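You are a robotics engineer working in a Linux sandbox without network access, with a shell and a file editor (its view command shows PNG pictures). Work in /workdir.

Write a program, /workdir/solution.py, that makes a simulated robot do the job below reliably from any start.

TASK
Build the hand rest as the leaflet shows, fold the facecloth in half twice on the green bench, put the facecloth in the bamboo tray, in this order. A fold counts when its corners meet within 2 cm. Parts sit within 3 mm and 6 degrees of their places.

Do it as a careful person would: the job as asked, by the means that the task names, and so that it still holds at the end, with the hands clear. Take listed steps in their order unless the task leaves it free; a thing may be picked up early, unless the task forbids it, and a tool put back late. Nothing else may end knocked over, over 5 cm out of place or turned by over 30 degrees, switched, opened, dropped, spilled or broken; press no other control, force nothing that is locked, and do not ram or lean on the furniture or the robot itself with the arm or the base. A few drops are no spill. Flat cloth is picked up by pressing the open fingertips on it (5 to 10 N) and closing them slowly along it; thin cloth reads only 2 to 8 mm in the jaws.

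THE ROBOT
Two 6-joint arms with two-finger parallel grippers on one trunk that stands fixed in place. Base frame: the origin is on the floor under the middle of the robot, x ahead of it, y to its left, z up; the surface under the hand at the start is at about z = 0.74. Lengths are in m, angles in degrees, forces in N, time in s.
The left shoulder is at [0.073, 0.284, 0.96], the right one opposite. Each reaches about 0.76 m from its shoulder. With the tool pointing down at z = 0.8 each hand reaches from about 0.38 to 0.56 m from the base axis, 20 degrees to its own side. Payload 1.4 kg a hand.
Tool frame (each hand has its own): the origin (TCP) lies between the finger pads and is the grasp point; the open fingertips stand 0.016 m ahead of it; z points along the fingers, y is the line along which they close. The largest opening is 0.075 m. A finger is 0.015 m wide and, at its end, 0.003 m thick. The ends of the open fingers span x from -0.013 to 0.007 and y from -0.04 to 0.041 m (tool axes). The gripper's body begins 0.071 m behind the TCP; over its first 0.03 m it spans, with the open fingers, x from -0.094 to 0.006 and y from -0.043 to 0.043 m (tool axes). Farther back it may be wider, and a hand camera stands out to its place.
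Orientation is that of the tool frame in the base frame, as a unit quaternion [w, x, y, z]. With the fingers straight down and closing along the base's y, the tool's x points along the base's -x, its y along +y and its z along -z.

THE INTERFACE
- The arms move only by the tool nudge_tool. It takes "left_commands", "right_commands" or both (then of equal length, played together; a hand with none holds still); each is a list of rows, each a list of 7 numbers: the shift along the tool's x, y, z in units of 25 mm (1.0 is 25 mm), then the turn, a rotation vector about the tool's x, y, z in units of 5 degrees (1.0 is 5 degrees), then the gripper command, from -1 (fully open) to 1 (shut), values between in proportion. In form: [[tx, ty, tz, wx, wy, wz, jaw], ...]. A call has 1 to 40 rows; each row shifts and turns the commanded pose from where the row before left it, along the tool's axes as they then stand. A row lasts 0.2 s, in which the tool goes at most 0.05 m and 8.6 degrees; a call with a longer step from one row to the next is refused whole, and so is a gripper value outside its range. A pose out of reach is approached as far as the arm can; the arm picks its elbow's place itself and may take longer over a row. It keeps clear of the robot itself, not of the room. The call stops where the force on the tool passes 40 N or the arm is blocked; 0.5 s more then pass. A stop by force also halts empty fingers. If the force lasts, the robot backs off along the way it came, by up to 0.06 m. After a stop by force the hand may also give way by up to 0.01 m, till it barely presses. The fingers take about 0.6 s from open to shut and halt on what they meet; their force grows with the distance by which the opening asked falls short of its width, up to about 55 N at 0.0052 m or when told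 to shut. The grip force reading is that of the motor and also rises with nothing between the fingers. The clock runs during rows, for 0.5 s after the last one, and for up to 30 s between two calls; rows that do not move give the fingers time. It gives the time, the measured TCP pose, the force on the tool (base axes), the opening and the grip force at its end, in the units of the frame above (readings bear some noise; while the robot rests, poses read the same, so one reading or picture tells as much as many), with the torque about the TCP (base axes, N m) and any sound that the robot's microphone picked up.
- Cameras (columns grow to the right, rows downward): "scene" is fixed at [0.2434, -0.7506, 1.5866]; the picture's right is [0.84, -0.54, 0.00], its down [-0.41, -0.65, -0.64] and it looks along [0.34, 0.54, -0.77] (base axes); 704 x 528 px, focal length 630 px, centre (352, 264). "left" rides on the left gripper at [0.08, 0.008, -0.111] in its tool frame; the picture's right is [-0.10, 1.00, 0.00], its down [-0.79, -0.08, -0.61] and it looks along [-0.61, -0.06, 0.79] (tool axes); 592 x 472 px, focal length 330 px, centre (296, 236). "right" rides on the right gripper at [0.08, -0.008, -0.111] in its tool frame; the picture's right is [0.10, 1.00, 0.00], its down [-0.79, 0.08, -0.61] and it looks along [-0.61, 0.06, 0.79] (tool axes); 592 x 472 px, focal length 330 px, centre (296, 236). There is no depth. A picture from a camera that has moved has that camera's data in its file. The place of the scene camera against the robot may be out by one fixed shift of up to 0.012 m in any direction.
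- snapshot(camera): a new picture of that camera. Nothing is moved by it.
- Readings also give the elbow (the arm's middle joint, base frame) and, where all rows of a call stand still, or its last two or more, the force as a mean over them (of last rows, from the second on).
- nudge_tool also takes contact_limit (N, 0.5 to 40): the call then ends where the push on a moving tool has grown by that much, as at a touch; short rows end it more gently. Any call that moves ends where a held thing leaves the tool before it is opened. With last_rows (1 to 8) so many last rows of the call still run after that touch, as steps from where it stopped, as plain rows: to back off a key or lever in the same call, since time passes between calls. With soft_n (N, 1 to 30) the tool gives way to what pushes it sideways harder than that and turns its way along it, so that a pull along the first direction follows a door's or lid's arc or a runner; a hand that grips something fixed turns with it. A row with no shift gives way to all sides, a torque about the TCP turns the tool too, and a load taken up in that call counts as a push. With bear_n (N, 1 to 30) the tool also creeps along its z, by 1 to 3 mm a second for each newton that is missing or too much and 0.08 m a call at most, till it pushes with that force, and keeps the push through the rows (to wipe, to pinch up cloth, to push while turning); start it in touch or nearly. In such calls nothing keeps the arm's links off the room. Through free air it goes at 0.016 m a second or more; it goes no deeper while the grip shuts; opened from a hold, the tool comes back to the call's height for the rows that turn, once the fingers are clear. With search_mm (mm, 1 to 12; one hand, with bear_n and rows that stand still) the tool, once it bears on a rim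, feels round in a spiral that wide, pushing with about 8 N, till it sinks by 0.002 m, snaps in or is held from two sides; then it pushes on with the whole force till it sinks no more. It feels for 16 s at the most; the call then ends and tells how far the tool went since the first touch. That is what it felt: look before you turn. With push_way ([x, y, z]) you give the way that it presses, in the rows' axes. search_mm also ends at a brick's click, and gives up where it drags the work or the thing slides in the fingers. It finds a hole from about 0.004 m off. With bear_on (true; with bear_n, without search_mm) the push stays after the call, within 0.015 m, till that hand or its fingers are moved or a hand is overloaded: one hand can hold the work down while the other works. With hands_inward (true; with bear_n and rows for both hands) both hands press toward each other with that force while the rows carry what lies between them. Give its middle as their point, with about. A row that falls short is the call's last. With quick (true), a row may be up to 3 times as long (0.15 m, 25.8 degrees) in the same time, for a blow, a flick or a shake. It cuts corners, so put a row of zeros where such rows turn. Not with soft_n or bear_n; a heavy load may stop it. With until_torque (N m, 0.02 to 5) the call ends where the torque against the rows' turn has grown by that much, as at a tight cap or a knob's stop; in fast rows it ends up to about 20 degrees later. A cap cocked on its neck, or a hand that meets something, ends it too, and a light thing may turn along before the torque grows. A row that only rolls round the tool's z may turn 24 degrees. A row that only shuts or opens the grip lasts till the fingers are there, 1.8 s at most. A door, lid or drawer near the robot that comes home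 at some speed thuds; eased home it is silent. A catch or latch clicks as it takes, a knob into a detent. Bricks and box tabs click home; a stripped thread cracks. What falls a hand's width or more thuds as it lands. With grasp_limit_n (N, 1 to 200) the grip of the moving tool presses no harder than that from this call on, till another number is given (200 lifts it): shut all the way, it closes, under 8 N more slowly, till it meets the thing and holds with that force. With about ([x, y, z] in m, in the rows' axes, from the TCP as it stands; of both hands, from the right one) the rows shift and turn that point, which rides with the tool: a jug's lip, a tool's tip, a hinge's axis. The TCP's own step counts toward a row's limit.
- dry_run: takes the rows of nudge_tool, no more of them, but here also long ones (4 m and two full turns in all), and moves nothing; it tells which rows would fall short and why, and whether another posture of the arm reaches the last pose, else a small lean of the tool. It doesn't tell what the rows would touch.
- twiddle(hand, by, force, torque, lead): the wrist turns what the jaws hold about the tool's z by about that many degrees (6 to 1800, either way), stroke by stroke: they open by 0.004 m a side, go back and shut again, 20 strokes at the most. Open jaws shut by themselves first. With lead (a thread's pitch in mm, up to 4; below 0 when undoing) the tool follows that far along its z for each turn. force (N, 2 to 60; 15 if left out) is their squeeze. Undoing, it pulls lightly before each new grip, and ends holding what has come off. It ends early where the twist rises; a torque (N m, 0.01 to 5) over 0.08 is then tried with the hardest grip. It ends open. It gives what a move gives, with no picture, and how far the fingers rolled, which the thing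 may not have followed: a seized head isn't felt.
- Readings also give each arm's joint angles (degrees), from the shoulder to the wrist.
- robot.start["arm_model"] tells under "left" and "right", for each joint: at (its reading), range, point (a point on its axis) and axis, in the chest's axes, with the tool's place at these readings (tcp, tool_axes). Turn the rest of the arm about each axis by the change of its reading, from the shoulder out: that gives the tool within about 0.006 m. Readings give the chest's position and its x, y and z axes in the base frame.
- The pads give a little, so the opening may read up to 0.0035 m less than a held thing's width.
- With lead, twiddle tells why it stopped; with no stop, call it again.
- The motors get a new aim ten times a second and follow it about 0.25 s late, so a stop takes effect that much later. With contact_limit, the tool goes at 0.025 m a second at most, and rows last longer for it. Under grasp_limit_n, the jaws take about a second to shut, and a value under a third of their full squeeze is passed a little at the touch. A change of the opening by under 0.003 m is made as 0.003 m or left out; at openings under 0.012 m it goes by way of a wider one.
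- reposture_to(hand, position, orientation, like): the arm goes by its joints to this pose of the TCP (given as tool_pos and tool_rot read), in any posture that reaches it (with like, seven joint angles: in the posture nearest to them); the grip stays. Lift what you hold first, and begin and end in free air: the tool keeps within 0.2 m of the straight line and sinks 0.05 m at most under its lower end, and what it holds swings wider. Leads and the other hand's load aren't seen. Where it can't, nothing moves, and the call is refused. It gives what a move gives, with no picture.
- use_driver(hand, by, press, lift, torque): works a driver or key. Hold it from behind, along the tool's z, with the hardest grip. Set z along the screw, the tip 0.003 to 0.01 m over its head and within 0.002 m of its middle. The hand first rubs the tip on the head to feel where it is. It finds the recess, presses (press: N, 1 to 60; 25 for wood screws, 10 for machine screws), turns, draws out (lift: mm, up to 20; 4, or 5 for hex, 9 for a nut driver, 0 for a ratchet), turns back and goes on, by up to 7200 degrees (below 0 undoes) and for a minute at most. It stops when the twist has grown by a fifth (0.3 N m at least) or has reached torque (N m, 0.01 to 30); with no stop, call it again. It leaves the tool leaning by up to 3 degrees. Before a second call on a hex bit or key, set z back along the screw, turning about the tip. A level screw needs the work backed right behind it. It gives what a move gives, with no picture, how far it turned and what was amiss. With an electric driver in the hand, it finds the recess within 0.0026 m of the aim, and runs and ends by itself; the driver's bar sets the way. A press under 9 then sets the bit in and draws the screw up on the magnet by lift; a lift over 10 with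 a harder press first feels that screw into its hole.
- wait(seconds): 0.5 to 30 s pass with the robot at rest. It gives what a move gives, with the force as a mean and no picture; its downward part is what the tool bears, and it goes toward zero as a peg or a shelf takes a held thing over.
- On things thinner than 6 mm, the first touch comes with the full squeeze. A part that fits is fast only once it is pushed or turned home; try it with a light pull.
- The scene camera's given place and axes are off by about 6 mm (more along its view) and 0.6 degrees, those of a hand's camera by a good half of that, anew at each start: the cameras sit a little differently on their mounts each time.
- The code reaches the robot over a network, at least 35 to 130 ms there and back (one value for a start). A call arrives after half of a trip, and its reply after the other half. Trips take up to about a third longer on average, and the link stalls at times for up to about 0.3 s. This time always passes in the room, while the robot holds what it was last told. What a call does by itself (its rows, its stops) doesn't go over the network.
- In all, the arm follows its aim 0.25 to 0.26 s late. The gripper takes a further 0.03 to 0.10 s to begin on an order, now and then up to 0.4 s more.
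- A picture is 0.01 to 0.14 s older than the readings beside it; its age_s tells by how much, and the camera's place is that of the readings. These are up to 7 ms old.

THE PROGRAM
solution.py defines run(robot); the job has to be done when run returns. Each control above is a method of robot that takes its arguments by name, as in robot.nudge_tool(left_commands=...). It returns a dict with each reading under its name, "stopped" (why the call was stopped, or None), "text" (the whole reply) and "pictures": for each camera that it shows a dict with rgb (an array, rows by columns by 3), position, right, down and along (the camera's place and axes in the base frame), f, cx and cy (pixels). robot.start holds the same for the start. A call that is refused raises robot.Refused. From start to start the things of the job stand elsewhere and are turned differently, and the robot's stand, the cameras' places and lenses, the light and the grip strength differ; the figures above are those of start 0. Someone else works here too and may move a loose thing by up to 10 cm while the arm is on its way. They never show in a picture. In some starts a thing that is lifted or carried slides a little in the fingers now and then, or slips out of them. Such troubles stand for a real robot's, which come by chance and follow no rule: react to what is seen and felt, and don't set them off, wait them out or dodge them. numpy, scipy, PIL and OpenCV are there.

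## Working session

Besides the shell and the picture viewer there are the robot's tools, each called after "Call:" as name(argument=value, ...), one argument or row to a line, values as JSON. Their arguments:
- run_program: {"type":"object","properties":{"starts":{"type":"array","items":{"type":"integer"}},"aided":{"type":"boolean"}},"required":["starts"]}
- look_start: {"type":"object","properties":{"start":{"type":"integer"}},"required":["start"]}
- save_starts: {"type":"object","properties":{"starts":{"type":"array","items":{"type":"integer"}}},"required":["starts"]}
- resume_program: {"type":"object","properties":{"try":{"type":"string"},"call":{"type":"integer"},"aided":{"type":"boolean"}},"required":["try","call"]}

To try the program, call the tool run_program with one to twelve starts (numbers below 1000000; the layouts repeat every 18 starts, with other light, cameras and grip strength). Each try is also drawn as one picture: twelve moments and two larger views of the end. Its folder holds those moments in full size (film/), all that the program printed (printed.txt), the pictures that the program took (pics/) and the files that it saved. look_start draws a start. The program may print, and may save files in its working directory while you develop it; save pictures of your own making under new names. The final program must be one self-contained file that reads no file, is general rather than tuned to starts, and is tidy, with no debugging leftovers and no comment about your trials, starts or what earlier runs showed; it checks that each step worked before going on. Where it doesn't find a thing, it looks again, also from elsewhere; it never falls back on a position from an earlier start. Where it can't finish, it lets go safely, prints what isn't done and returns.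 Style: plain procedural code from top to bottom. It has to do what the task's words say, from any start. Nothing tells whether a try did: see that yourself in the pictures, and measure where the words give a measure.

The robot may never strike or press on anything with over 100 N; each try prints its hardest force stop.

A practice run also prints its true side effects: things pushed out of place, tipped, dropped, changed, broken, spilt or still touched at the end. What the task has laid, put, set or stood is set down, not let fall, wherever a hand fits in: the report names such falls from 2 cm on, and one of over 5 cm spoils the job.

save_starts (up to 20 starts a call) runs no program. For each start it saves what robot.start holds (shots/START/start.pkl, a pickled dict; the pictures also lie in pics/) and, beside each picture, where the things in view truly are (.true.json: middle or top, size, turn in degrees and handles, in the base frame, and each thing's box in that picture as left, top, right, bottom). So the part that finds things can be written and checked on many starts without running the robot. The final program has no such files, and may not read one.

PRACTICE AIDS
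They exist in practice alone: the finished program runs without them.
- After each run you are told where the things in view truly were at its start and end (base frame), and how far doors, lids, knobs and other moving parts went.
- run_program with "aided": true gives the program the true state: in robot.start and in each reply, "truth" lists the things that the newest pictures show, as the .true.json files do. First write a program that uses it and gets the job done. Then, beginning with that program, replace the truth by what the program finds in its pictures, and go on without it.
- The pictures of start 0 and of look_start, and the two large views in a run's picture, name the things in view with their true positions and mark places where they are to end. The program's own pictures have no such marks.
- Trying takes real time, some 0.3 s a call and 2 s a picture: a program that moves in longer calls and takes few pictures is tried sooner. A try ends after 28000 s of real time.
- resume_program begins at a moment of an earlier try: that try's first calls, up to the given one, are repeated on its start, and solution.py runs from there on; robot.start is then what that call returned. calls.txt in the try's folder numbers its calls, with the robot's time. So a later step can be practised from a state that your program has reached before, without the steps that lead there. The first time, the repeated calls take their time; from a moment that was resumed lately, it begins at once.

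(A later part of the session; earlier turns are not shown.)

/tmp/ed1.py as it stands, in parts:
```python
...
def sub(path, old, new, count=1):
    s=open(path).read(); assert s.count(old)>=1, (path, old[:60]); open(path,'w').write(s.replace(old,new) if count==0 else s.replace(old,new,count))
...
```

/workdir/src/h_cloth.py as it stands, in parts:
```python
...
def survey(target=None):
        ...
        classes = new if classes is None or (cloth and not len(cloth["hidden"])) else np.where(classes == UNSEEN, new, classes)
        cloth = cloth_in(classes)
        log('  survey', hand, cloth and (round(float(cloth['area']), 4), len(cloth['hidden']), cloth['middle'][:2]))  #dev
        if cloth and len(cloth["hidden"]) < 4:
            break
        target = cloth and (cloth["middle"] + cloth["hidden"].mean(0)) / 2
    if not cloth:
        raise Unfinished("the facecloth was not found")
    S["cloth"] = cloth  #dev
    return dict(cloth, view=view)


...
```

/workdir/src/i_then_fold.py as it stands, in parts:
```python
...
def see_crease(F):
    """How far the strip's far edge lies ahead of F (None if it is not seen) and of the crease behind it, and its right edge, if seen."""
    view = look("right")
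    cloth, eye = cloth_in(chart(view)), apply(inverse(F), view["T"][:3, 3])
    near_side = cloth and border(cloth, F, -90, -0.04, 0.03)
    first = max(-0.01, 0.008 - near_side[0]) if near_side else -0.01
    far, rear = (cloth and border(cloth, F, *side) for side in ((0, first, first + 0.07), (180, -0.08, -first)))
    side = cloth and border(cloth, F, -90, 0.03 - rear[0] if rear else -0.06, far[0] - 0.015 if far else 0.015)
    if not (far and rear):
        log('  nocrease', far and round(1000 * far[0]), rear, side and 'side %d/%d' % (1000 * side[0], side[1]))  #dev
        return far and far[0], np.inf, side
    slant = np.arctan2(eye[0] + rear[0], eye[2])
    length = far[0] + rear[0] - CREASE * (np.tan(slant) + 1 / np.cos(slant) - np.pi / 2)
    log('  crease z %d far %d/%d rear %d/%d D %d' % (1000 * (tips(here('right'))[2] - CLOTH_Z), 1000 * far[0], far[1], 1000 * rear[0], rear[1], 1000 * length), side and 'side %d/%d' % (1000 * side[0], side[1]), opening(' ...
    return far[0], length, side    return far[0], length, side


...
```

```bash
cd /workdir && sed -n 1,300p src/i_handle.py
```

```text
# ---------------------------------------------------------------- handling the cloth

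SIDE = 0.298
STIFFNESS = np.array([80.0, 80.0, 80.0, 10.0, 10.0, 10.0])
QUARTERS = np.array([[-1, -1, 0], [1, -1, 0], [1, 1, 0], [-1, 1, 0]]) / 2
INSET = 0.022
# How to pinch: the fingers' opening, the inner one's depth beyond the usual, the tool's tilt and pitch, the fingertips' height and push,
# the share of the opening by which the hand goes inward while it closes, and the bounds of an opening that shows a good hold.
PINCH = dict(width=0.04, deeper=-0.003, tilt=7, pitch=0, above=0.0, force=7, draw=0.3, least=0.001, most=0.02)
BOTH_LAYERS = dict(PINCH, width=0.046, deeper=0.006, tilt=12, draw=0.45, least=0.0029)
ALL_LAYERS = dict(PINCH, width=0.068, deeper=0.023, tilt=13, draw=0.55, least=0.0077, sink=0.9, force=8)
TOP_LAYER, LAYER = dict(PINCH, deeper=0.008, tilt=0), 0.005
# How far on and how high a corner goes while the cloth that hangs from it is laid out.
TRAIL = ((-0.02, 0.385), (0.05, 0.35), (0.11, 0.305), (0.19, 0.225), (0.26, 0.135), (0.35, 0.02))
SIDES = dict(left=(1, 3), right=(-1, 0))
# The way each tool faces when it peels a corner, so that its wrist can then turn the corner over.
FACING = dict(left=way(0), right=way(90))


def tips(T):
    return apply(T, [0, 0, TIP])


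def leaning(hand, p, heading, pitch=0.0, roll=0.0):
    """The fingertips at p, the tool leaning outward as little as the arm needs."""
    outward = heading_of(p - S["arm"][hand]["base"])
    upright = down_pose(p, outward + np.clip(wrap(heading - outward), -105, 105), pitch, roll)[:3, :3]
    best = (-np.inf, None)
    for lean in [*range(0, 61, 2), *range(-2, -21, -2)]:
        R = turn(way(outward - 90), lean) @ upright
        T = frame(R, p - TIP * R[:, 2])
        best = min(best, (slack(hand, T), T), key=lambda option: -option[0])
        if best[0] >= 6:
            break
    return best[1]


def bother(hand, p, *attitude):
    """Cost of having the fingertips at p: a tool that has to lean (at the bench it may not), little reach or little room left."""
    T = leaning(hand, p, *attitude) if p[2] > BENCH_Z else down_pose(p, *attitude) @ frame(np.eye(3), -TIP * UP)
    lean = np.degrees(np.linalg.norm(offset(T, down_pose(p, *attitude))[3:]))
    lacks = 0.035 - gap_to(apply(T, OPEN_GRIPPER), *rest_box()), 0.014 - room_for(shifted(T, 0.017 * UP), 0.046)
    return lean ** 2 / 30 + 10 * max(0, 6 + 2 * (p[2] <= BENCH_Z) - slack(hand, T)) + 3000 * np.maximum(lacks, 0).sum()


def strain(hand, points):
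    """How awkward it is for a hand to have its fingertips at these places."""
    r, z = np.linalg.norm((np.asarray(points) - S["arm"][hand]["base"])[..., :2], axis=-1), np.asarray(points)[..., 2] - BENCH_Z
    lean = np.maximum(r - 0.47 + 2 * z * z, 0) * 215 * (1 - z)
    return lean ** 2 / 30 + 3000 * np.maximum(0.26 - r, 0) + 3000 * np.maximum(0.23 - np.asarray(points)[..., 0], 0)


def beyond(points, T, size):
    """How far these places lie outside the footprint of a box."""
    return (np.abs(apply(inverse(T), points)[..., :2]) - np.array(size[:2]) / 2).max(-1)


def crowding(points):
    """Cost of cloth at these places (the last but one axis) for lying off the free bench or near other things."""
    at = cells(points)
    inside = sample(cv2.distanceTransform(S["free"], cv2.DIST_L2, 3) * MAP_STEP, at, nearest=True)
    lacks = [0.025 - inside, 0.035 - sample(S["distance"], at), 0.035 - beyond(points, tray(), TRAY_SIZE),
             0.08 - beyond(points, seat_pose(BRIDGE), SIZE["bridge"])]
    return 5000 * np.maximum(lacks, 0).max(-1).sum(0) + 60 * (inside == 0).sum(-1)


def squares():
    """Corners of many places for the spread cloth (near right, far right, far left, near left) and the cost of each."""
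    xs, ys, yaws = (a.ravel() for a in np.meshgrid(np.arange(0.3, 0.56, 0.01), np.arange(-0.2, 0.5, 0.01), np.arange(-45, 6, 5)))
    turns = Rotation.from_rotvec(np.outer(np.radians(yaws), UP)).as_matrix()
    corners = np.einsum("nij,kj->nki", turns, SIDE * QUARTERS) + np.column_stack([xs, ys, 0 * xs + CLOTH_Z])[:, None]
    cost = crowding(np.concatenate([corners + s * (np.roll(corners, 1, 1) - corners) for s in (0, 0.25, 0.5, 0.75)], 1))
    cost += 2000 * np.maximum(0.26 - corners[:, :, 0], 0).sum(1) + 2 * strain("right", corners[:, 0]) + 2 * np.maximum(yaws, 0)
    return corners, cost + strain("right", corners[:, :2]).sum(1) + strain("left", corners[:, 2:]).sum(1)


def four_corners(cloth):
    """The outline's outermost points along the two crossed lines on which it is longest, counterclockwise."""
    reach = cloth["outline"] @ np.array([way(heading) for heading in range(0, 360, 2)]).T
    first = reach.max(0).reshape(4, -1).sum(0).argmax()
    return cloth["outline"][reach.argmax(0)[first::45]]


def room_for(T, width):
    """How far the gripper at T keeps from the bench and all that stands on it."""
    at = apply(T, gripper_points(width))
    return min(clearance(at, obstacles()), (sample(S["distance"], cells(at)) + 0.2 * (at[:, 2] - BENCH_Z)).min() - 0.025)


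def plan_pinch(hand, corner, inward, swing, leeway=10, grip=PINCH, beside=None, toward=None):
    """Cost and pose of the best way to set one fingertip on the cloth's corner and the other, lower one outside it on the bench.
    swing: degrees between the way inward and that of the closing; beside: the other hand's pose; toward: a side for the tool to face."""
    spot = corner + (0.026 + 0.005 * abs(swing) / 45) * inward + grip["deeper"] * way(heading_of(inward) + swing)
    tilt, plans = np.radians(grip["tilt"]), []
    for off in (d for d in range(-leeway, leeway + 1, 10) if abs(swing + d) < 56):
        closing = heading_of(inward) + swing + off
        p = np.array([*spot[:2], BENCH_Z + grip["above"]]) + grip["width"] / 2 * (np.sin(tilt) * UP - np.cos(tilt) * way(closing))
        for heading in (closing + 90, closing - 90):
            for pitch in range(-25, 41, 5) if toward is None or way(heading) @ toward > 0 else ():
                R = turn(way(closing - 90), grip["tilt"]) @ down_pose(p, heading, pitch)[:3, :3]
                T = frame(R, p - TIP * R[:, 2])
                reach = min(slack(hand, T), *[slack(hand, shifted(T, v)) + 3 for v in (0.06 * UP, grip["draw"] * grip["width"] * way(closing))])
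                plans.append((off * off / 60 + abs(pitch - grip["pitch"]) + 15 * max(0, 8 - reach) + 0.03 * abs(joints(hand, T)[0][5]), T))
    best = (np.inf, None)
    for cost, T in sorted(plans, key=lambda plan: plan[0]):
        if cost < best[0]:
            room = room_for(shifted(T, 0.017 * UP), grip["width"] + 0.01)
            if beside is not None:
                room = min(room, *[apart({hand: shifted(T, lift * UP), other(hand): beside}) + 0.002 for lift in (0, 0.03, 0.07)])
            best = min(best, (cost + 1e4 * max(0, 0.012 - room), T), key=lambda plan: plan[0])
    return best


def apart(poses):
    """The gap between the two arms."""
    clouds = []
    for hand, T in poses.items():
        links, axes = joint_axes(hand, T)
        parts = ((apply(T, gripper_points(0.045)), 0.01), (walk(links[2:5], 0.03)[0], 0.05), (walk(links[1:3], 0.03)[0], 0.07),
                 (links[4] - np.outer([0.025, 0.05], axes[4]), 0.06))
        clouds.append(np.vstack([np.column_stack([points, np.full(len(points), radius)]) for points, radius in parts]))
    a, b = clouds
    return (np.linalg.norm(a[:, None, :3] - b[:, :3], axis=2) - a[:, None, 3] - b[:, 3]).min()


def hover(hand, T):
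    """Go above a pinch and look."""
    above = leaning(hand, tips(T) + 0.07 * UP, heading_of(-T[:3, 0]))
    travel(hand, shifted(T, 0.07 * UP) if slack(hand, shifted(T, 0.07 * UP)) > 0 else above, width=MAX_OPENING, speed=0.25)
    return look(hand)


def outermost(view, p, inward, reach=0.05, margin=0.0):
    """The cloth's outermost point near p in this picture; None if the cloth does not end there, or within margin of what is hidden."""
    cloth = cloth_in(chart(view))
    if not cloth:
        return None
    off = cloth["outline"] - p
    best = cloth["outline"][(off @ inward + 0.25 * np.linalg.norm(off, axis=1) + 9 * (np.linalg.norm(off, axis=1) > reach)).argmin()]
    cut_off = (np.linalg.norm(cloth["hidden"] - best, axis=1) < margin).any()
    return best if np.linalg.norm(best - p) < reach - 0.005 and not cut_off else None


def pressing(hand, force):
    """The command under which the soft arm's fingertips exert this force on top of what they do, without moving."""
    points, axes = joint_axes(hand, pose(hand))
    torques = (np.cross(tips(pose(hand)) - points, force) * axes).sum(1)
    return bent(hand, S["aim"][hand], torques / STIFFNESS)


def push(hand):
    return S["now"][hand + "_contact_force"][2]


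def touch(hand, T):
    """Come down on T till the fingertips bear lightly; gives the command under which they would just not, or None if they do not get there."""
    for height in (0.025, 0.012, 0.010):
        if height > 0.01 or np.linalg.norm((tips(here(hand)) - tips(T))[:2]) > 0.002:
            correct(hand, shifted(T, height * UP))
    if np.linalg.norm(tips(here(hand)) - tips(T)) > 0.03:
        return None
    free, sag = push(hand), inverse(pose(hand)) @ S["aim"][hand]
    for step in ((tips(here(hand)) - tips(T))[2] + 0.002, 0.005, 0.005, 0.006, 0.006, 0.006):
        before = pose(hand)[2, 3]
        move(hand, shifted(S["aim"][hand], -step * UP), speed=0.04)
        if push(hand) > max(free, 0) + 1.5 and before - pose(hand)[2, 3] < step - 0.0025:
            break
    return pose(hand) @ sag


def close_in_place(hand, closing, grip):
    """Close the fingers by stages, so that the inner one stays where it pins the layers and only the outer one slides."""
    def inner(width):
        return tips(pose(hand)) + width / 2 * pose(hand)[:3, 1] * np.sign(pose(hand)[:3, 1] @ closing)
    widths, spot = np.linspace(grip["width"], 0.021, 7), inner(grip["width"])
    lead = pressing(hand, closing * [1, 1, 0])
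    for before, width in zip(widths, widths[1:]):
        goal = shifted(lead, (spot - inner(width)) * [1, 1, 0] - grip["sink"] * (before - width) * closing[2] * UP)
        play({hand: [blend(S["aim"][hand], goal, 0.7), goal]}, {hand: [(before + width) / 2, width]})
        lead = S["aim"][hand]
        log('   stage', round(1000 * width), mm(inner(width) - spot), S['now'][hand + '_contact_force'], opening(hand), round(np.degrees(np.arcsin(abs(pose(hand)[2, 1]))), 1))  #dev
    move(hand, shifted(lead, 0.004 * closing * [1, 1, 0] - 0.002 * UP), speed=0.04)


def pinch(hand, T, inward, grip):
    """Press the open fingertips on the cloth, close them slowly and lift a little; True if the cloth is held.
    Meanwhile the hand goes inward and sinks, so that the outer finger slides along the bench."""
    closing, width, force = T[:3, 1] * np.sign(T[:3, 1] @ inward), grip["width"], grip["force"]
    slide = width * (grip["draw"] * closing * [1, 1, 0] - 0.3 * closing[2] * UP)
    S["jaw"][hand] = width
    unloaded = touch(hand, T)
    if unloaded is None:
        return False
    log('  touched', hand, mm(tips(here(hand)) - tips(T)), round(push(hand), 1))  #dev
    S.setdefault('touch', {})[hand] = (here(hand), grip, force, S['truth'], inward)  #dev
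    light, touched, lacking = S["aim"][hand], pose(hand), force - push(hand)
    if lacking > 0:
        move(hand, pressing(hand, -max(lacking, 1.5) * UP), speed=0.04)
    elif lacking < -2:
        light = blend(unloaded, light, force / push(hand))
        move(hand, light, speed=0.04)
    if "sink" in grip:
        close_in_place(hand, closing, grip)
    else:
        stages = np.linspace(0, 1, 8)[1:]
        play({hand: [shifted(S["aim"][hand], s * slide) for s in stages]}, {hand: width * (1 - stages)})
    set_jaws(hand, 0.0)
    log('  shut', hand, mm(tips(here(hand)) - tips(T)), S['now'][hand + '_contact_force'], opening(hand))  #dev
    if opening(hand) > grip["most"]:
        move(hand, shifted(light, pose(hand)[:3, 3] - touched[:3, 3]), speed=0.05)
        return False
    if opening(hand) < 0.003 and grip["tilt"] < 11 and not grip["above"]:
        feel_bench(hand, BENCH_Z + 0.001)
    eased = shifted(light, pose(hand)[:3, 3] - touched[:3, 3])
    move(hand, eased, shifted(eased, 0.01 * UP), speed=0.05)
    return opening(hand) > grip["least"]


def holds_cloth(hand):
    return opening(hand) > 0.001


def escape(hand, path):
    """How far each of these commands has to give way, aside or upward, to keep the gripper off the hand rest, and which way."""
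    clouds, (B, size) = [apply(true_pose(hand, T), gripper_points(0.05)) for T in path], rest_box()
    tip = apply(inverse(B), tips(path[np.argmin([gap_to(cloud, B, size) for cloud in clouds])]))
    aside = B[:3, :3] @ unit((tip - np.clip(tip, -np.array(size) / 2, np.array(size) / 2)) * [1, 1, 0])
    return min((([next((d for d in np.arange(0, 0.15, 0.003) if gap_to(cloud + d * v, B, size) > 0.014), 0.15) for cloud in clouds], v)
                for v in (aside, UP)), key=lambda option: max(option[0]))


def glide(legs, speed, widths=None):
    """Move the hands through their commanded poses, giving way wherever a gripper would come near the hand rest."""
    paths = route(legs, speed)
    for hand, path in paths.items():
        needs, away = escape(hand, path)
        if max(needs): log('  STEERED', hand, mm([max(needs), needs[-1]]), away.round(1))  #dev
        rows = np.arange(len(path))
        shifts = np.minimum((needs - 0.008 * np.abs(rows - rows[:, None])).max(1), 0.008 * (rows + 1))
        paths[hand] = [shifted(T, d * away) for T, d in zip(path, shifts)]
    return play(paths, widths and {hand: np.linspace(*widths[hand], len(path)) for hand, path in paths.items()})


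def let_go(hands, onward=(0, 0, 0), sweep_by=0.015, width=0.04):
    """Open the fingers and lift them off the cloth; onward: the way in which the held edge is to fall."""
    if not hands:
        return
    aims = {hand: true_pose(hand, S["aim"][hand]) for hand in hands}
    aside = {hand: T[:3, 1] * np.sign(T[:3, 1] @ onward) for hand, T in aims.items()}

    def moved(hand, more=0.0):
        shift = width / 2 * aside[hand] * [1, 1, np.sign(aside[hand][2])] + more
        return reading_for(hand, within_reach(hand, shifted(aims[hand], shift)))
    glide({hand: [moved(hand)] for hand in hands}, 0.04, {hand: np.maximum([0.012, width], S["jaw"][hand]) for hand in hands})
    cshow('opened')  #dev
    glide({hand: [moved(hand, sweep_by * np.array(onward) + z * UP) for z in (0.02, 0.065)] for hand in hands}, 0.07)
    for hand in hands:
        rise(hand, aims[hand][2, 3] + 0.04 - here(hand)[2, 3])


def make_room(poses):
    """The commands for these poses, with two tools tilted away from each other about their fingertips as far as the arms need."""
    best = {hand: reading_for(hand, T) for hand, T in poses.items()}
    if len(poses) < 2:
        return best
    across = np.cross(UP, tips(poses["left"]) - tips(poses["right"]))
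    for tilt, axis in ((tilt, axis) for tilt in range(3, 25, 3) for axis in (across, way(180))):
        if apart(best) > 0.006:
            break
        turns = {hand: turn(axis, SIDES[hand][0] * tilt) for hand in HANDS}
        tilted = {hand: frame(turns[hand], tips(T) - turns[hand] @ tips(T)) @ T for hand, T in poses.items()}
        best = max(best, {hand: reading_for(hand, T if slack(hand, T) > 2 else poses[hand]) for hand, T in tilted.items()}, key=apart)
    if tilt > 3: log('  room', tilt, round(1000 * apart(best)))  #dev
    return best


def stand(hand, p, *attitude):
    """The pose for a stop on the way, moved off the hand rest if need be."""
    T = leaning(hand, p, *attitude)
    (need,), away = escape(hand, [reading_for(hand, T)])
    if need: log('  MOVED', hand, mm([need]), away.round(1))  #dev
    return leaning(hand, p + need * away, *attitude) if need else T


def carry(paths, speed=0.1):
    """Take the fingertips of each hand through its places, each with the tool's attitude; True if all went well.
    A place that an arm does not reach is left out."""
    stages = [make_room({hand: stand(hand, *stop) for hand, stop in zip(paths, stops)}) for stops in zip(*paths.values())]
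    while stages:
        reply = glide({hand: [stage[hand] for stage in stages] for hand in paths}, speed)
        gaps = [sum(np.linalg.norm(tips(stage[hand]) - tips(pose(hand))) for hand in paths) for stage in stages]
        stages = stages[np.argmin(gaps) + 1:] if reply["short"] and all(map(holds_cloth, paths)) else []
    arrived = all(np.linalg.norm(tips(here(hand)) - path[-1][0]) < 0.04 for hand, path in paths.items())
    return arrived and not reply["stopped"] and all(map(holds_cloth, paths))


def set_down(hands):
    """Lower what is held to the bench, drawing it away from the bench's near edge, and let it go."""
```

```bash
cd /workdir && sed -n 300,600p src/i_handle.py
```

```text
    """Lower what is held to the bench, drawing it away from the bench's near edge, and let it go."""
    for _ in range(2):
        places = {hand: tips(here(hand)) for hand in hands}
        height = max([p[2] - CLOTH_Z for hand, p in places.items() if holds_cloth(hand)], default=0)
        if height > 0.03:
            ahead = np.clip(0.5 - max(p[0] for p in places.values()), 0, 0.8 * height)
            carry({hand: [(np.array([p[0] + s * ahead, p[1], CLOTH_Z + z]), facing(hand)) for s, z in ((0.4, 0.8 * height), (1, 0.02))]
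                   for hand, p in places.items()})
    let_go(hands)


def facing(hand):
    """The heading of a hand's tool, were it stood upright."""
    R = here(hand)[:3, :3]
    return heading_of(-Rotation.align_vectors([-UP], [R[:, 2]])[0].as_matrix() @ R[:, 0])


def target_for(corners, inertia=1500):
    """The square to spread the cloth on, as a place for each of its corners; inertia weighs the way there."""
    places, cost = squares()
    ways = np.array([((places - np.roll(corners, -k, 0)) ** 2).sum((1, 2)) for k in range(4)])
    total = cost + inertia * ways.min(0)
    for _ in range(12):
        best = total.argmin()
        if plan_pair(places[best])[0] < 50:
            break
        total += 15 * (np.linalg.norm(places - places[best], axis=2).max(1) < 0.035)
    log('target', places[best].mean(0)[:2], 'cost', round(cost[best]), 'of', round(cost.min()))  #dev
    return np.roll(places[best], ways[:, best].argmin(), 0)


def seize(hand, corner, inward, swings, leeway=10, grip=PINCH, beside=None, toward=None):
    """Find a corner of the cloth from above and pinch it, trying each swing in turn.
    Gives by how much this hand saw it off the given place, or None if it holds nothing."""
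    off = np.zeros(3)
    for swing, (harder, steeper) in zip(swings, ((0, 0), (2, 3), (2, -2))):
        tried = dict(grip, force=grip["force"] + harder, tilt=grip["tilt"] + steeper)

        def plan():
            return plan_pinch(hand, corner + off, inward, swing, leeway, tried, None if beside is None else shifted(beside, off), toward)
        cost, T = plan()
        seen = outermost(hover(hand, T), corner + off, inward) if cost < 200 else None
        log('  seize', hand, round(cost), None if seen is None else mm(seen - corner)[:2])  #dev
        if seen is None:
            break
        T, off = shifted(T, seen - corner - off), seen - corner
        if room_for(shifted(T, 0.017 * UP), grip["width"]) < 0.008 or slack(hand, T) < 3:
            cost, T = plan()
            log('  replanned', round(cost))  #dev
        if cost < 130:
            if pinch(hand, T, way(heading_of(inward) + swing), tried):
                return off
            let_go([hand], -inward, 0.0)
    return None


def stroke(hand, start, end, layers=1):
    """Fingertip places and headings along a straight stroke over the bench."""
    points = [(start + s * (end - start)) * [1, 1, 0] + (BENCH_Z + LAYER * layers - 0.002) * UP for s in np.linspace(0, 1, 5)]
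    return [(p, heading_of(p - S["arm"][hand]["base"])) for p in points]


def stroke_cost(hand, start, end):
    return sum(bother(hand, *stop) for stop in stroke(hand, start, end)[::2])


def pull(hand, start, end, layers=1):
    """Set the shut fingertips on the cloth and slide it along the bench."""
    park(other(hand))
    poses = [leaning(hand, *stop) for stop in stroke(hand, start, end, layers)]
    travel(hand, leaning(hand, tips(poses[0]) + 0.07 * UP, heading_of(-poses[0][:3, 0])), width=0.0, speed=0.25)
    if touch(hand, poses[0]) is not None:
        press = (S["aim"][hand] - reading_for(hand, poses[0]))[2, 3] - 0.002
        glide({hand: [shifted(reading_for(hand, T), press * UP) for T in poses]}, 0.07)
        log('  pulled', hand, mm(press * UP)[2], mm(tips(here(hand)) - end), S['now'][hand + '_contact_force'])  #dev
    rise(hand, 0.05)


def spot_on(cloth, corner, margin=0.018):
    """The place nearest to a corner that lies well on the cloth."""
    spots = places(np.argwhere(cv2.erode(cloth["mask"], disc(margin)))[:, ::-1])
    return spots[np.linalg.norm(spots - corner, axis=1).argmin()] if len(spots) else cloth["middle"]


def dragged(cloth, start, shift):
    """How the cloth moves as a whole when it is drawn along at one place."""
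    T = np.eye(4)
    for _ in range(5):
        p, arm = apply(T, start), T[:3, :3] @ (start - cloth["middle"])
        R = turn(UP, np.degrees(np.cross(arm, shift / 5)[2] / (arm @ arm + cloth["area"] / 6)))
        T = frame(R, p + shift / 5 - R @ p) @ T
    return T


def shove(cloth, fault, layers=1):
    """Draw the cloth along by its leading edge so that fault, a cost of the way it moves, gets least; gives where it then lies."""
    plans, rim = [], cloth["outline"][::len(cloth["outline"]) // 16]
    for outward in range(0, 360, 30):
        start = spot_on(cloth, cloth["middle"] + 0.3 * way(outward), 0.018 + 0.004 * layers)
        for shift in (length * way(outward + swing) for length in (0.04, 0.08, 0.13) for swing in (-75, -50, -25, 0, 25, 50, 75)):
            T = dragged(cloth, start, shift)
            plans.append((fault(T) + 100 * np.linalg.norm(shift), T, start, start + shift))
    best = (np.inf,)
    for cost, T, start, end in sorted(plans, key=lambda plan: plan[0])[:60]:
        cost += crowding(apply(T, rim)) / 2 if cost < best[0] else 0
        for hand in HANDS if cost < best[0] else ():
            best = min(best, (cost + stroke_cost(hand, start, end) / 8, T, hand, start, end), key=lambda plan: plan[0])
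    log('shove', round(fault(np.eye(4))), '->', round(fault(best[1])), round(best[0]), best[2], best[3][:2].round(2), best[4][:2].round(2))  #dev
    pull(*best[2:], layers)
    return apply(best[1], cloth["middle"])


def axes_of(corners):
    """The directions ahead and to the left along the sides of a four-cornered piece."""
    ahead, left = corners[1] + corners[2] - corners[0] - corners[3], corners[2] + corners[3] - corners[0] - corners[1]
    ahead = unit(unit(ahead) + np.cross(unit(left), UP))
    return ahead, np.cross(UP, ahead)


def in_order(corners, ahead=-20):
    """The corners as near right, far right, far left and near left."""
    return max((np.roll(corners, k, 0) for k in range(4)), key=lambda c: axes_of(c)[0] @ way(ahead))


def plan_pair(corners):
    """Cost of pinching the two near corners from the front, and the right hand's pose for it."""
    ahead, left = axes_of(corners)
    guess = leaning("right", corners[0] + INSET * left, heading_of(left), 20)
    first, T = plan_pinch("left", corners[3], unit(ahead - left), 45, beside=guess, toward=left)
    second, T = plan_pinch("right", corners[0], unit(ahead + left), -45, beside=T)
    log('pair', round(first), round(second), 'yaw', round(heading_of(ahead)))  #dev
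    return first + second, T


def seize_pair(corners, swings, beside, **options):
    """Pinch both near corners; gives by how much each hand saw its own off its place, or None with both hands empty.
    beside: where the second hand is going to be; options: how each hand is to pinch, in the order of the hands."""
    ahead, left = axes_of(corners)
    offs = {}
    park(list(options)[1])
    for hand in options:
        side, near = SIDES[hand]
        off = seize(hand, corners[near], unit(ahead - side * left), side * np.array(swings), beside=beside, **options[hand])
        if off is None:
            return let_go(list(offs), -ahead, 0.0)
        offs[hand], beside = off, shifted(here(hand), -off)
    return offs


def twist(hand, inward, goal):
    """The turn of a hand that brings the finger that stood inward on the cloth to the side of goal."""
    closing = here(hand)[:3, 1]
    return wrap(heading_of(goal) - heading_of(closing * np.sign(closing @ inward)))


def lay_out(square, width, twists, offs):
    """Lift the cloth by the two held corners till it hangs free, and lay it out on the square."""
    ahead, left = axes_of(square)
    rise, lay = {}, {}
    for hand, (side, _) in SIDES.items():
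        start, heading, middle = tips(here(hand)), facing(hand), square.mean(0) + side * width / 2 * left + offs.get(hand, 0) / 2
        outward = heading_of(middle - S["arm"][hand]["base"])
        turned = np.clip(wrap(heading - outward) + twists[hand], -110, 110) - wrap(heading - outward)
        pitch = -10 * side * way(heading + turned) @ left
        top = middle - 0.185 * ahead + 0.305 * UP
        rise[hand] = [(start + (top - start) * [s ** 2, s ** 2, s], heading + s * turned, pitch) for s in np.linspace(0, 1, 7)[1:]]
        lay[hand] = [(middle + s * ahead + z * UP, heading + turned, pitch)
                     for s, z in ((-0.165, 0.28), (-0.115, 0.255), (-0.07, 0.225), (-0.01, 0.165), (0.045, 0.105), (0.1, 0.045), (0.135, 0.008))]
        log('  turn', hand, round(heading), round(turned))  #dev
    if carry(rise, 0.12) or any(map(holds_cloth, HANDS)) and tips(here("left"))[2] > CLOTH_Z + 0.15:
        cshow('hung')  #dev
        if carry(lay, 0.1):
            return let_go(HANDS, ahead)
    set_down(HANDS)


def hang_and_lay(corners):
    """Pinch the cloth's near corners and lay it out anew; gives where it then lies."""
    (ahead, left), square = axes_of(corners), in_order(target_for(corners, 0))
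    offs = seize_pair(corners, (45, 0, -45), plan_pair(corners)[1], left={}, right={})
    if not offs:
        return corners.mean(0)
    cshow('gripped')  #dev
    width = min(np.linalg.norm(corners[0] - corners[3]) + 0.01, SIDE) - 2 * INSET - 0.004
    lay_out(square, width, {hand: twist(hand, ahead - side * left, axes_of(square)[0]) for hand, (side, _) in SIDES.items()}, offs)
    return square.mean(0)


def is_flat(cloth, corners):
    """Whether the cloth is spread, with both of its near corners free."""
    size, near = np.sqrt(cloth["area"]), corners[[0, 3]]
    log('shape', mm(np.linalg.norm(corners - np.roll(corners, 1, 0), axis=1)[:3]), mm(np.linalg.norm(near - cloth["middle"], axis=1)), 'area', round(size * 1000))  #dev
    return size > SIDE - 0.009 and np.linalg.norm(near[0] - near[1]) > size - 0.012 and np.linalg.norm(near - cloth["middle"], axis=1).min() > 0.2


def stretch(cloth, corners):
    """Draw the corner that most needs it outward; gives where the cloth then lies."""
    goals, plans = target_for(corners), []
    for corner, goal, weight in zip(corners, goals, (1, 0.3, 0.3, 1)):
        inward, start = unit(cloth["middle"] - corner), spot_on(cloth, corner)
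        need = weight * ((corner - goal) @ inward + 0.5 * np.linalg.norm(goal - corner))
        for hand in HANDS:
            cost = stroke_cost(hand, start, start + goal - corner) / 8000 + 0.01 * (hand != nearest_hand(cloth["middle"]))
            plans.append((cost - need, hand, start, start + goal - corner))
    log('pull', [round(1000 * p[0]) for p in plans], *[np.round(x[:2], 2) for x in min(plans, key=lambda plan: plan[0])[2:]])  #dev
    pull(*min(plans, key=lambda plan: plan[0])[1:])
    return (cloth["middle"] + goals.mean(0)) / 2


def present(cloth, corners):
    """Move the cloth as a whole so that a long side of it lies where both hands can take it; gives where it then lies."""
    square, sides = in_order(target_for(corners, 0)), []
    goal, along = (square[0] + square[3]) / 2 + 0.02 * axes_of(square)[0], heading_of(square[0] - square[3])
    for turned in (np.roll(corners, k, 0) for k in range(4)):
        middle, side = (turned[0] + turned[3]) / 2, turned[0] - turned[3]
        there = (turned - middle) @ turn(UP, along - heading_of(side)).T + goal
        sides.append((min(plan_pair(there)[0], 200) - 1000 * min(np.linalg.norm(side), 0.26), middle, side))

    def fault(T):
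        return min(cost + 700 * np.linalg.norm(apply(T, middle) - goal) + abs(wrap(heading_of(T[:3, :3] @ side) - along)) for cost, middle, side in sides)
    return shove(cloth, fault)


def peel(hand, corner, inward, layers, beside=None):
    """Pinch only the top layer at a corner of the folded cloth, trying anew where the hold is too thick; True if something is held."""
    top = dict(TOP_LAYER, above=LAYER * layers, most=0.0044)
    grips = [top, dict(top, deeper=0.022, force=5), dict(top, width=0.03, force=4), dict(top, most=0.02)] if layers > 1 else [PINCH] * 2
    for grip in grips:
        held = seize(hand, corner, inward, (0,), 40, grip, beside, FACING[hand]) is not None
        log('PEEL', hand, layers, grips.index(grip), held, opening(hand)); cshow('peeled')  #dev
        if held:
            break
    return held


def shake_out(hand, cloth):
    """Hang the cloth by the top layer of a corner, so that it falls open, and lay it out; gives where it then lies."""
    corners = in_order(four_corners(cloth))
    corner = corners[SIDES[hand][1]]
    park(other(hand))
    log('SHAKE')  #dev
    if not peel(hand, corner, unit(cloth["middle"] - corner), 2):
        return cloth["middle"]
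    square = in_order(target_for(corners, 0))
    start, near = tips(here(hand)), square[SIDES[hand][1]]
    onward = unit(square.mean(0) - near)
    path = [start + [0, 0, 0.1], (start + near) / 2 + 0.3 * UP] + [near + s * onward + z * UP for s, z in TRAIL]
    if carry({hand: [(p, facing(hand)) for p in path]}, 0.13):
        let_go([hand], onward)
    else:
        set_down([hand])
    return square.mean(0)


def reopen(cloth, layers):
    """Take the two uppermost corners of the strip or the packet, one in each hand, and lay the cloth out; gives where it then lies."""
    corners = box_of(cloth)
    (ahead, left), square = axes_of(corners), in_order(target_for(corners, 0))
    corner, face, aside = (corners[0], 1, 0.2 * left) if layers == 2 else (corners[1], -1, 0.14 * left - 0.11 * ahead)
    inward = unit(left + face * ahead)
    park("right")
    log('REOPEN', layers)  #dev
    if not peel("left", corner, inward, layers):
        return cloth["middle"]
    start, twists = tips(here("left")), dict(left=twist("left", inward, left) + 90 * face)
    path = [(start + s * aside + z * UP, facing("left")) for s, z in ((0.05, 0.04), (0.4, 0.09), (1, 0.08))]
    if carry({"left": path}) and peel("right", corner, inward, layers - 1, here("left")):
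        lay_out(square, SIDE - 2 * INSET - 0.015, dict(twists, right=twist("right", inward, face * ahead)), {})
        return square.mean(0)
    set_down(["left"])
    return cloth["middle"]


def peeling_cost(corners):
    ahead, left = axes_of(corners)
    return max(plan_pinch(hand, corners[1], unit(left - ahead), 0, 30, dict(TOP_LAYER, above=4 * LAYER), None, FACING[hand])[0] for hand in HANDS)


def fetch(cloth, cost_of, bearable):
    """Slide the packet till the cost of working on it, which goes by its corners, is bearable; gives the cloth."""
    shifts = [np.array([x, y, 0]) for x in (0, -0.04, -0.08, -0.12) for y in (-0.12, -0.08, -0.04, 0, 0.04)]
    for _ in range(3):
        corners = box_of(cloth)
        now = cost_of(corners)
        log('  fetch', round(now))  #dev
        if now < bearable:
            break
        costs = [cost_of(corners + shift) + crowding(corners + shift) + 80 * np.linalg.norm(shift) for shift in shifts]
        if min(costs) > now - 4:
            break
        goals = corners + shifts[np.argmin(costs)]
        cloth = survey(shove(cloth, lambda T: 2000 * np.linalg.norm(apply(T, corners) - goals, axis=1).mean(), 4))
        cshow('fetched')  #dev
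    return cloth
```

```bash
cd /workdir && python3 - <<'E'
exec(open('/tmp/ed1.py').read())
sub('src/i_then_fold.py','return far[0], length, side    return far[0], length, side','return far[0], length, side')
sub('src/h_cloth.py','S["cloth"] = cloth  #dev','S["cloth"] = cloth')
E
cat exp/s22.py; echo ------; cat /tmp/tune.py; echo -----; cat exp/s20.py; echo ----; cat exp/m8.py; cat build.sh; grep -n "def frame" -A8 src/a_base.py; grep -n "def inverse" -A5 src/a_base.py
```

```text
__name__='x'
exec(open('/workdir/exp/s21.py').read())
def stagger(view, F, z):
    xs, ys = np.arange(-0.07, 0.012, 0.001), np.arange(-0.012, 0.08, 0.001)
    pixels = project(view, apply(F, np.stack(np.meshgrid(xs, ys, [z], indexing="ij"), -1)[:, :, 0]))
    pink = ndimage.median_filter(sample(colours(view), pixels, nearest=True) == PINK, 3)
    step = np.gradient(np.log(sample(view["smooth"], pixels).sum(-1)), axis=0) * ndimage.binary_erosion(pink, iterations=P['er'], border_value=1)
    sides = np.where(pink.any(1), pink.argmax(1), len(ys))
    rows, columns = np.arange(len(xs))[:, None], np.arange(P['w0'], P['w'])
    first = np.median(sides[25:35])
    lines = np.array([ndimage.map_coordinates(step, [rows + slope * columns, 0 * rows + first + columns], order=1) for slope in (-0.2, -0.1, 0, 0.1, 0.2)])
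    scores = np.abs(ndimage.uniform_filter1d(lines, P['u'], axis=2)).mean(2).max(0)
    noise = np.median(scores[:35])
    strong = (scores > max(P['k'] * noise, P['share'] * scores.max())) & (scores == ndimage.maximum_filter1d(scores, 5)) & (xs > -0.045)
    if not strong.any():
        return np.zeros(2), scores.max() / noise
    edge = strong.argmax()
    cells_ = np.argwhere(pink[:, :int(first) + 45])
    corner = cells_[(cells_ @ [1, -P['lean']]).argmax()]
    top = np.median(sides[edge - P['t']:edge - 2])
    eye = apply(inverse(F), view["T"][:3, 3]) - [0, 0, z]
    return 0.001 * (corner - [edge, top] + [P['bx'], P['by']]) - P['h'] * eye[:2] / eye[2], scores.max() / noise
S.update(built={}, loose=[]); part_boxes=lambda: []
def test(tags, show=False):
    R=[]
    for p in D:
        q=prep(p)
        if not q or p['tag'] not in tags: continue
        v,F,E=q; E=E*1000
        d,snr=stagger(v,F,0.017+0.007*(p['tag']=='stowed')); d=d*1000
        t3=(E[2]-E[3])[:2]; s=(E[1]-E[3])[:2]; sides=np.linalg.norm((E-np.roll(E,1,0))[:,:2],axis=1).max()
        R.append([*d,*t3,*s,sides,snr,1000*outline_error(p['cloth'],2)])
        if show: print(p['name'],'(%3d %3d) %2d | T3-T (%3d %3d) S-T (%3d %3d) sides %2d snr %2d out %d'%(*d,np.hypot(*d),*t3,*s,sides,snr,R[-1][-1]))
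    return np.array(R)
log=lambda *a: None
mm=lambda x:x
P=dict(er=3,w0=3,w=33,k=2.0,share=0.3,lean=0.4,t=9,h=0.005,u=9,bx=0,by=0)
if len(sys.argv)>1: test(sys.argv[1].split(','),True)
------
import sys; sys.argv=sys.argv[:1]
exec(open('/workdir/exp/s22.py').read())
D=[p for p in D if p['tag']!='stowed' or p['name'][:3]=='066']
def score(show=False):
    R=test(('folded','fetched','stowed')); R=R[R[:,6]<40]
    R=R[~((R[:,2]<0)&(R[:,4]<0))]
    d=np.hypot(R[:,0],R[:,1]); t=np.hypot(R[:,2],R[:,3]); ts=np.where(R[:,4]>R[:,2],np.maximum(t,np.hypot(R[:,4],R[:,5])),t)
    e=np.where(d>ts,d-ts,np.where(d<t,d-t,0))
    if show: print('bias',e.mean().round(1),'big',np.sort(e).round()[[0,1,2,3,4,-3,-2,-1]],'x',np.median(R[:,0]-np.maximum(R[:,2],R[:,4])).round(1),'y',np.median(R[:,1]-R[:,3]).round(1))
    return np.minimum(np.abs(e),10).mean()
best=score(True); print(best)
for k,vs in dict(k=(1.5,1.75,2.5),share=(0.2,0.4),w=(25,40,50),lean=(0.25,0.6),t=(6,13),h=(0.003,0.007),u=(5,15),er=(2,4),bx=(1,2,3),by=(1,2,3,4)).items():
    for v in vs:
        old=P[k]; P[k]=v; s=score()
        if s<best-0.02: best=s
        else: P[k]=old
print(P,score(True))
R=test(('folded',)); 
for r in R[np.argsort(np.hypot(R[:,0],R[:,1]))]: print('%d:%d'%(np.hypot(r[0],r[1]),r[6])+('!' if r[8]>0 else ''),end=' ')
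-----
# collect survey views of packets and strips with their truth -> /tmp/packs.pkl
exec(open('/workdir/dev.py').read())
out=[]
for d in sorted(sum([glob.glob(f'/workdir/runs/{r}_start*') for r in sys.argv[1].split(',')],[])):
    fs=sorted(glob.glob(d+'/snap_*')); o=None
    for i,f in enumerate(fs):
        tag=f.split('_')[-1][:-4]
        if tag not in('folded','fetched','stowed') or 'survey' not in fs[i-1]: continue
        r=load(fs[i-1]); c=[q for q in load(f)['truth'] if q['name']=='facecloth']
        if not c: continue
        c=c[0]; E=np.array(c['own_corners'])
        S.update(r['S']); v=rview(r)
        cl=cloth_in(chart(v))
        if not cl: continue
        out.append(dict(name=d.split('/')[-1].replace('start','')+' '+tag[:4],tag=tag,E=E,truth=c,view={k:v[k] for k in v if k in('rgb','T','f','cx','cy','K','free','smooth','hand')},cloth=cl,keys=list(v)))
pickle.dump(out,open(sys.argv[2],'wb')); print(len(out),out[0]['keys'])
----
# one line per step of the cloth work
import re,glob,sys
for d in sorted(sum([glob.glob(f'/workdir/runs/{r}_start*') for r in sys.argv[1].split(',')],[])):
    if len(sys.argv)>2 and d.split('start')[-1] not in sys.argv[2].split(','): continue
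    out=[]; act=''
    for l in open(d+'/log.txt'):
        m=re.match(r'\[ *([\d.]+)\] +(\S+) ?(.*)',l)
        if not m: continue
        t,k,rest=float(m[1]),m[2],m[3]
        if k=='pull': act='p'
        elif k=='shove': act+='s'
        elif k=='REOPEN': act+='R'+rest
        elif k=='SHAKE': act+='K'
        elif k=='turn': act=act if act[-1:] in ('H',')') and act else act+'H'
        elif k=='strip': act='F1'
        elif k=='drag': act='F2'
        elif k=='PEEL': w=rest.split(); act+='(%s%.1f)'%('' if w[3]=='True' else '!',1000*float(w[4]))
        elif k in('hanging','turned'): act+='>%.1f)'%(1000*float(rest))
        elif k=='cut': act+='*'
        elif k=='FAILED': out.append('X '+rest[:14])
        elif k=='TRUTH' and rest.split()[0] in('state','folded','undone','stowed','end'):
            o=rest.split()[2]; s=sorted(eval(re.search(r'sides (\[.*?\])',rest)[1]))
            if act or not out: out.append('%s%s%s'%(act+':' if act else '','%d'%(100*float(o)) if o!='None' else '?','[%d,%d]'%((s[0],s[1]) if act.startswith('F1') else (s[2],s[3])) if act[:1]=='F' else '')+('@%d'%t if act[:1] in'FKT' or 'R' in act else ''))
            act=''
    print(d.split('start')[-1],' '.join(out))
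#!/bin/bash
# usage: build.sh exp/file.py  -> solution.py = library + dev helpers + experiment
cd /workdir
cat src/[a-y]_*.py src/z_dev.py "$1" > solution.py && python3 -c "import ast;ast.parse(open('solution.py').read())"
python3 exp/undefined.py solution.py
52:def frame(R, p):
53-    T = np.eye(4)
54-    T[:3, :3] = R
55-    T[:3, 3] = p
56-    return T
57-
58-
59-def inverse(T):
60-    return frame(T[:3, :3].T, -T[:3, :3].T @ T[:3, 3])
59:def inverse(T):
60-    return frame(T[:3, :3].T, -T[:3, :3].T @ T[:3, 3])
61-
62-
63-def apply(T, points):
64-    return np.asarray(points, float) @ T[:3, :3].T + T[:3, 3]
```

```bash
cd /workdir && cat exp/s21.py; cat exp/s15.py; cat exp/s16.py; cat exp/t31.py
```

```text
exec(open('/workdir/dev.py').read())
D=load('/tmp/packs.pkl')
def prep(p):
    v=p['view']; v['centre']=np.array([295.5,235.5]); E=p['E']
    if np.ptp(E[:,:2],axis=0).max()>0.07: return None
    box=box_of(p['cloth']); k=np.linalg.norm(box-E.mean(0),axis=1).argmin(); box=np.roll(box,1-k,0)
    F=frame(turn(UP,heading_of(axes_of(box)[0])),box[1])
    o=np.argsort(E[:,2]); o=o if abs(o[0]-o[2])==2 else o[[0,1,3,2]]
    return v,F,apply(inverse(F),E[o])
if __name__=='__main__':
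  ims=[];lab=[]
  for p in D:
    q=prep(p)
    if not q or p['tag']!=sys.argv[1]: continue
    v,F,E=q
    g=np.stack(np.meshgrid(0.01-0.0005*np.arange(180),0.08-0.0005*np.arange(190),[0.017+0.007*(p['tag']=='stowed')],indexing='ij'),-1)[:,:,0]
    im=sample(v['rgb'],project(v,apply(F,g))).astype(float)
    m=np.median(im[100:,:90].reshape(-1,3),0); im=np.clip(128+(im/m-1)*300,0,255).astype(np.uint8)
    for e,col in zip(E,((255,0,0),(0,255,0),(0,0,255),(255,255,0))): cv2.circle(im,(int((0.08-e[1])*2000),int((0.01-e[0])*2000)),2,col,-1)
    ims.append(im); lab.append(p['name'][:7])
  n=int(sys.argv[2]); print(len(ims)); sheet(ims[n:n+30],'pics/a.png',6,1.0,lab[n:n+30])
# per stow: offsets of the layers in the packet's own frame before and after
exec(open('/workdir/dev.py').read())
import re
def offs(E,o,h): return ' '.join('(%3d %3d)'%tuple((turn(UP,-h)@e)[:2]) for e in (E[o]-E[o[0]])[1:])+' s%d'%np.linalg.norm((E-np.roll(E,1,0))[:,:2],axis=1).max()
for d in sorted(sum([glob.glob(f'/workdir/runs/{r}_start*') for r in sys.argv[1].split(',')],[])):
    o=None; out=[]; yaw=0
    T=[ (load(f)) for f in sorted(glob.glob(d+'/snap_*scene*')) if re.search('(folded|fetched|stowed)',f)]
    info=[l for l in open(d+'/log.txt')]
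    for r in T:
        c=[q for q in r['truth'] if q['name']=='facecloth']
        if not c: continue
        c=c[0]; E=np.array(c['own_corners'])*1000; t=r['now']['t']
        if r['tag']=='folded':
            if np.ptp(E[:,:2],axis=0).max()>70: continue
            o=np.argsort(E[:,2]); o=o if abs(o[0]-o[2])==2 else o[[0,1,3,2]]
        if o is None: continue
        C=np.array(c['corners']); sides=[heading_of(a-b) for a,b in zip(C,np.roll(C,1,0))]
        m=np.degrees(np.angle(np.exp(4j*np.radians(sides)).mean()))/4
        dg=heading_of(E.mean(0)/1000-np.array(c['centre']))+45; h=dg+wrap(m-dg,90)
        near=[l for l in info if abs(float(re.match(r'\[ *([\d.]+)',l)[1] if l[0]=='[' else 0)-t)<1.5]
        fit=[re.sub(r'[\[\]]|\. |\s+',' ',l[15:]).split() for l in near if 'FIT 2' in l]
        s='  %-7s@%4d %s h%d'%(r['tag'],t,offs(E,o,h),h)
        if r['tag']=='stowed':
            prev=[l for l in info if l[0]=='[' and float(l[1:7])<t]
            s+=' o%s'%[l.split()[-1] for l in prev if ' shut ' in l][-1]+' '+[l[11:].strip() for l in prev if ' seize ' in l][-1][6:]+' '+''.join([l.split()[-2] for l in prev[-25:] if 'UNDER' in l][-1:])+' '+''.join(re.sub(r'\s+',' ',l[12:]) for l in near if 'OUT' in l)
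            s+=' CUT'*sum('cut short' in l for l in prev[-25:])
        out.append(s+(' FIT '+' '.join(x.split('.')[0] for x in fit[0][:4]) if fit else ''))
    print(d.split('start')[-1]); print('\n'.join(out))
# strips and the packets made of them: offsets of the layers
exec(open('/workdir/dev.py').read())
import re
rows=[]
for d in sorted(sum([glob.glob(f'/workdir/runs/{r}_start*') for r in sys.argv[1].split(',')],[])):
    L=[l for l in open(d+'/log.txt')]
    strip=None
    for i,l in enumerate(L):
        if ' TRUTH folded' not in l: continue
        E=np.array(eval(re.search(r'(\[\[.*?\]\])',l)[1]),float); t=float(l[1:7])
        fit=next((re.sub(r'[\[\]]','',m[15:]).split() for m in L[i+1:i+3] if ' FIT ' in m),[])
        fit=' '.join(x.split('.')[0] for x in fit[:4])
        if np.ptp(E[:,:2],axis=0).max()>200:
            o=np.argsort(E[:,0]); near,far=o[:2],o[2:]
            near=near[np.argsort(E[near,2])]; far=far[np.argsort(E[far,2])]
            if abs(near[0]-far[0])==2: far=far[::-1]
            h=heading_of(E[far[0]]-E[near[0]]); R=turn(UP,-h)
            n=(R@(E[near[1]]-E[near[0]]))[:2]; f=(R@(E[far[1]]-E[far[0]]))[:2]
            strip=(near,far,h,n,f,fit)
            print('%s @%4d strip near(%3d %3d) far(%3d %3d) FIT %s'%(d.split('/')[-1].replace('start',''),t,*n,*f,fit))
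        elif strip:
            near,far,h,n,f,_=strip; R=turn(UP,-h)
            s,t3,tp=[(R@(E[k]-E[far[0]]))[:2] for k in (far[1],near[1],near[0])]
            print('%46s S(%3d %3d) T3(%3d %3d) T(%3d %3d)  T3-T(%3d %3d) s%d FIT %s'%('',*s,*t3,*tp,*(t3-tp),np.linalg.norm((E-np.roll(E,1,0))[:,:2],axis=1).max(),fit))
            rows.append([*n,*f,*s,*t3,*tp]); strip=None
np.save('/tmp/rows.npy',rows)

def close_in_place(hand, closing, grip):
    def inner(T, width):
        return tips(T) + width / 2 * T[:3, 1] * np.sign(T[:3, 1] @ closing)
    spot, lead = inner(pose(hand), grip["width"]), pressing(hand, closing * [1, 1, 0])
    stages = [(grip["width"], grip["tilt"]), *grip["arc"]]
    for (before, was), (width, tilt) in zip(stages, stages[1:]):
        goal = frame(turn(np.cross(closing, UP), tilt - was) @ lead[:3, :3], 0)
        goal = shifted(goal, inner(lead, before) - inner(goal, width) + (spot - inner(pose(hand), before)) * [1, 1, 0] - grip["sink"] * UP)
        play({hand: [blend(S["aim"][hand], goal, 0.7), goal]}, {hand: [(before + width) / 2, width]})
        lead = S["aim"][hand]
        log('   stage', round(1000 * width), mm(inner(pose(hand), width) - spot), S['now'][hand + '_contact_force'], opening(hand), round(np.degrees(np.arcsin(pose(hand)[2, 1] * np.sign(pose(hand)[:3, 1] @ closing))), 1))
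        if round(1000 * width) in S.get('staged', ()): layers('w%d' % (1000 * width)); snap(hand, 'stage')

def layers(tag):
    snap('scene', tag); c = cloth()
    if not c: return log('L', tag, 'unseen')
    E = np.array(c['own_corners']) * 1000
    if 'order' not in S:
        order = np.argsort(E[:, 2])
        S['order'] = order if abs(order[0] - order[2]) == 2 else order[[0, 1, 3, 2]]
    s = np.linalg.norm((E - np.roll(E, 1, 0))[:, :2], axis=1).max(); E = E[S['order']]
    log('L %-8s' % tag, ' '.join('(%3d %3d %3d)' % tuple(e) for e in E - [*E[0, :2], 740]), 'sides %d' % s, E[0, :2].round(), 'o%.1f' % (1000 * opening('right')))
    return s

def run(robot):
    S['pending'] = robot; S['now'] = robot.start
    P = next_params()
    globals()['cshow'] = lambda *a: None
    hand = 'right'; corners = box_of(S['cloth']); ahead, left = axes_of(corners); mid = corners.mean(0)
    G = dict(dict(ALL_LAYERS, sink=0.002, pitch=10), **P.get('grip', {})); G['arc'] = [(w / 1000, t) for w, t in P['arc']]
    S['staged'] = P.get('staged', ())
    move('left', shifted(S['aim']['left'], [0.05, 0.2, -0.03]), speed=0.25)
    global HOLD, SLANT
    HOLD = P.get('hold', HOLD); SLANT = P.get('slant', SLANT)
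    hold = find_hold(hover(hand, plan_hold(hand, corners, G)[1]), frame(turn(UP, heading_of(ahead)), corners[1]))
    cost, T, h, pitch = plan_hold(hand, corners, G, hold); r = P.get('roll', 15)
    log('P pitch', round(pitch), round(cost), hold, r)
    if cost > 200 or not pinch(hand, T, way(h + 90), G): return layers('failed')
    layers('pinched'); snap(hand, 'pinched')
    start = tips(here(hand)); back = unit(corners[3] - start * [1, 1, 0] - CLOTH_Z * UP); end = start + np.array([-0.01, 0.01, 0])
    top = end + 0.17 * back + 0.2 * UP
    carry({hand: [(start + (top - start) * [s ** 1.5, s ** 1.5, s], h, pitch, r) for s in (0.2, 0.5, 0.75, 1)]}, 0.1)
    layers('hang')
    carry({hand: [(end + s * back + (z - 0.014) * UP, h, pitch, r) for s, z in STOW_PATH]}, 0.07)
    let_go([hand], -back, 0.0)
    move(hand, shifted(S['aim'][hand], 0.03 * UP))
    layers('tried')
```

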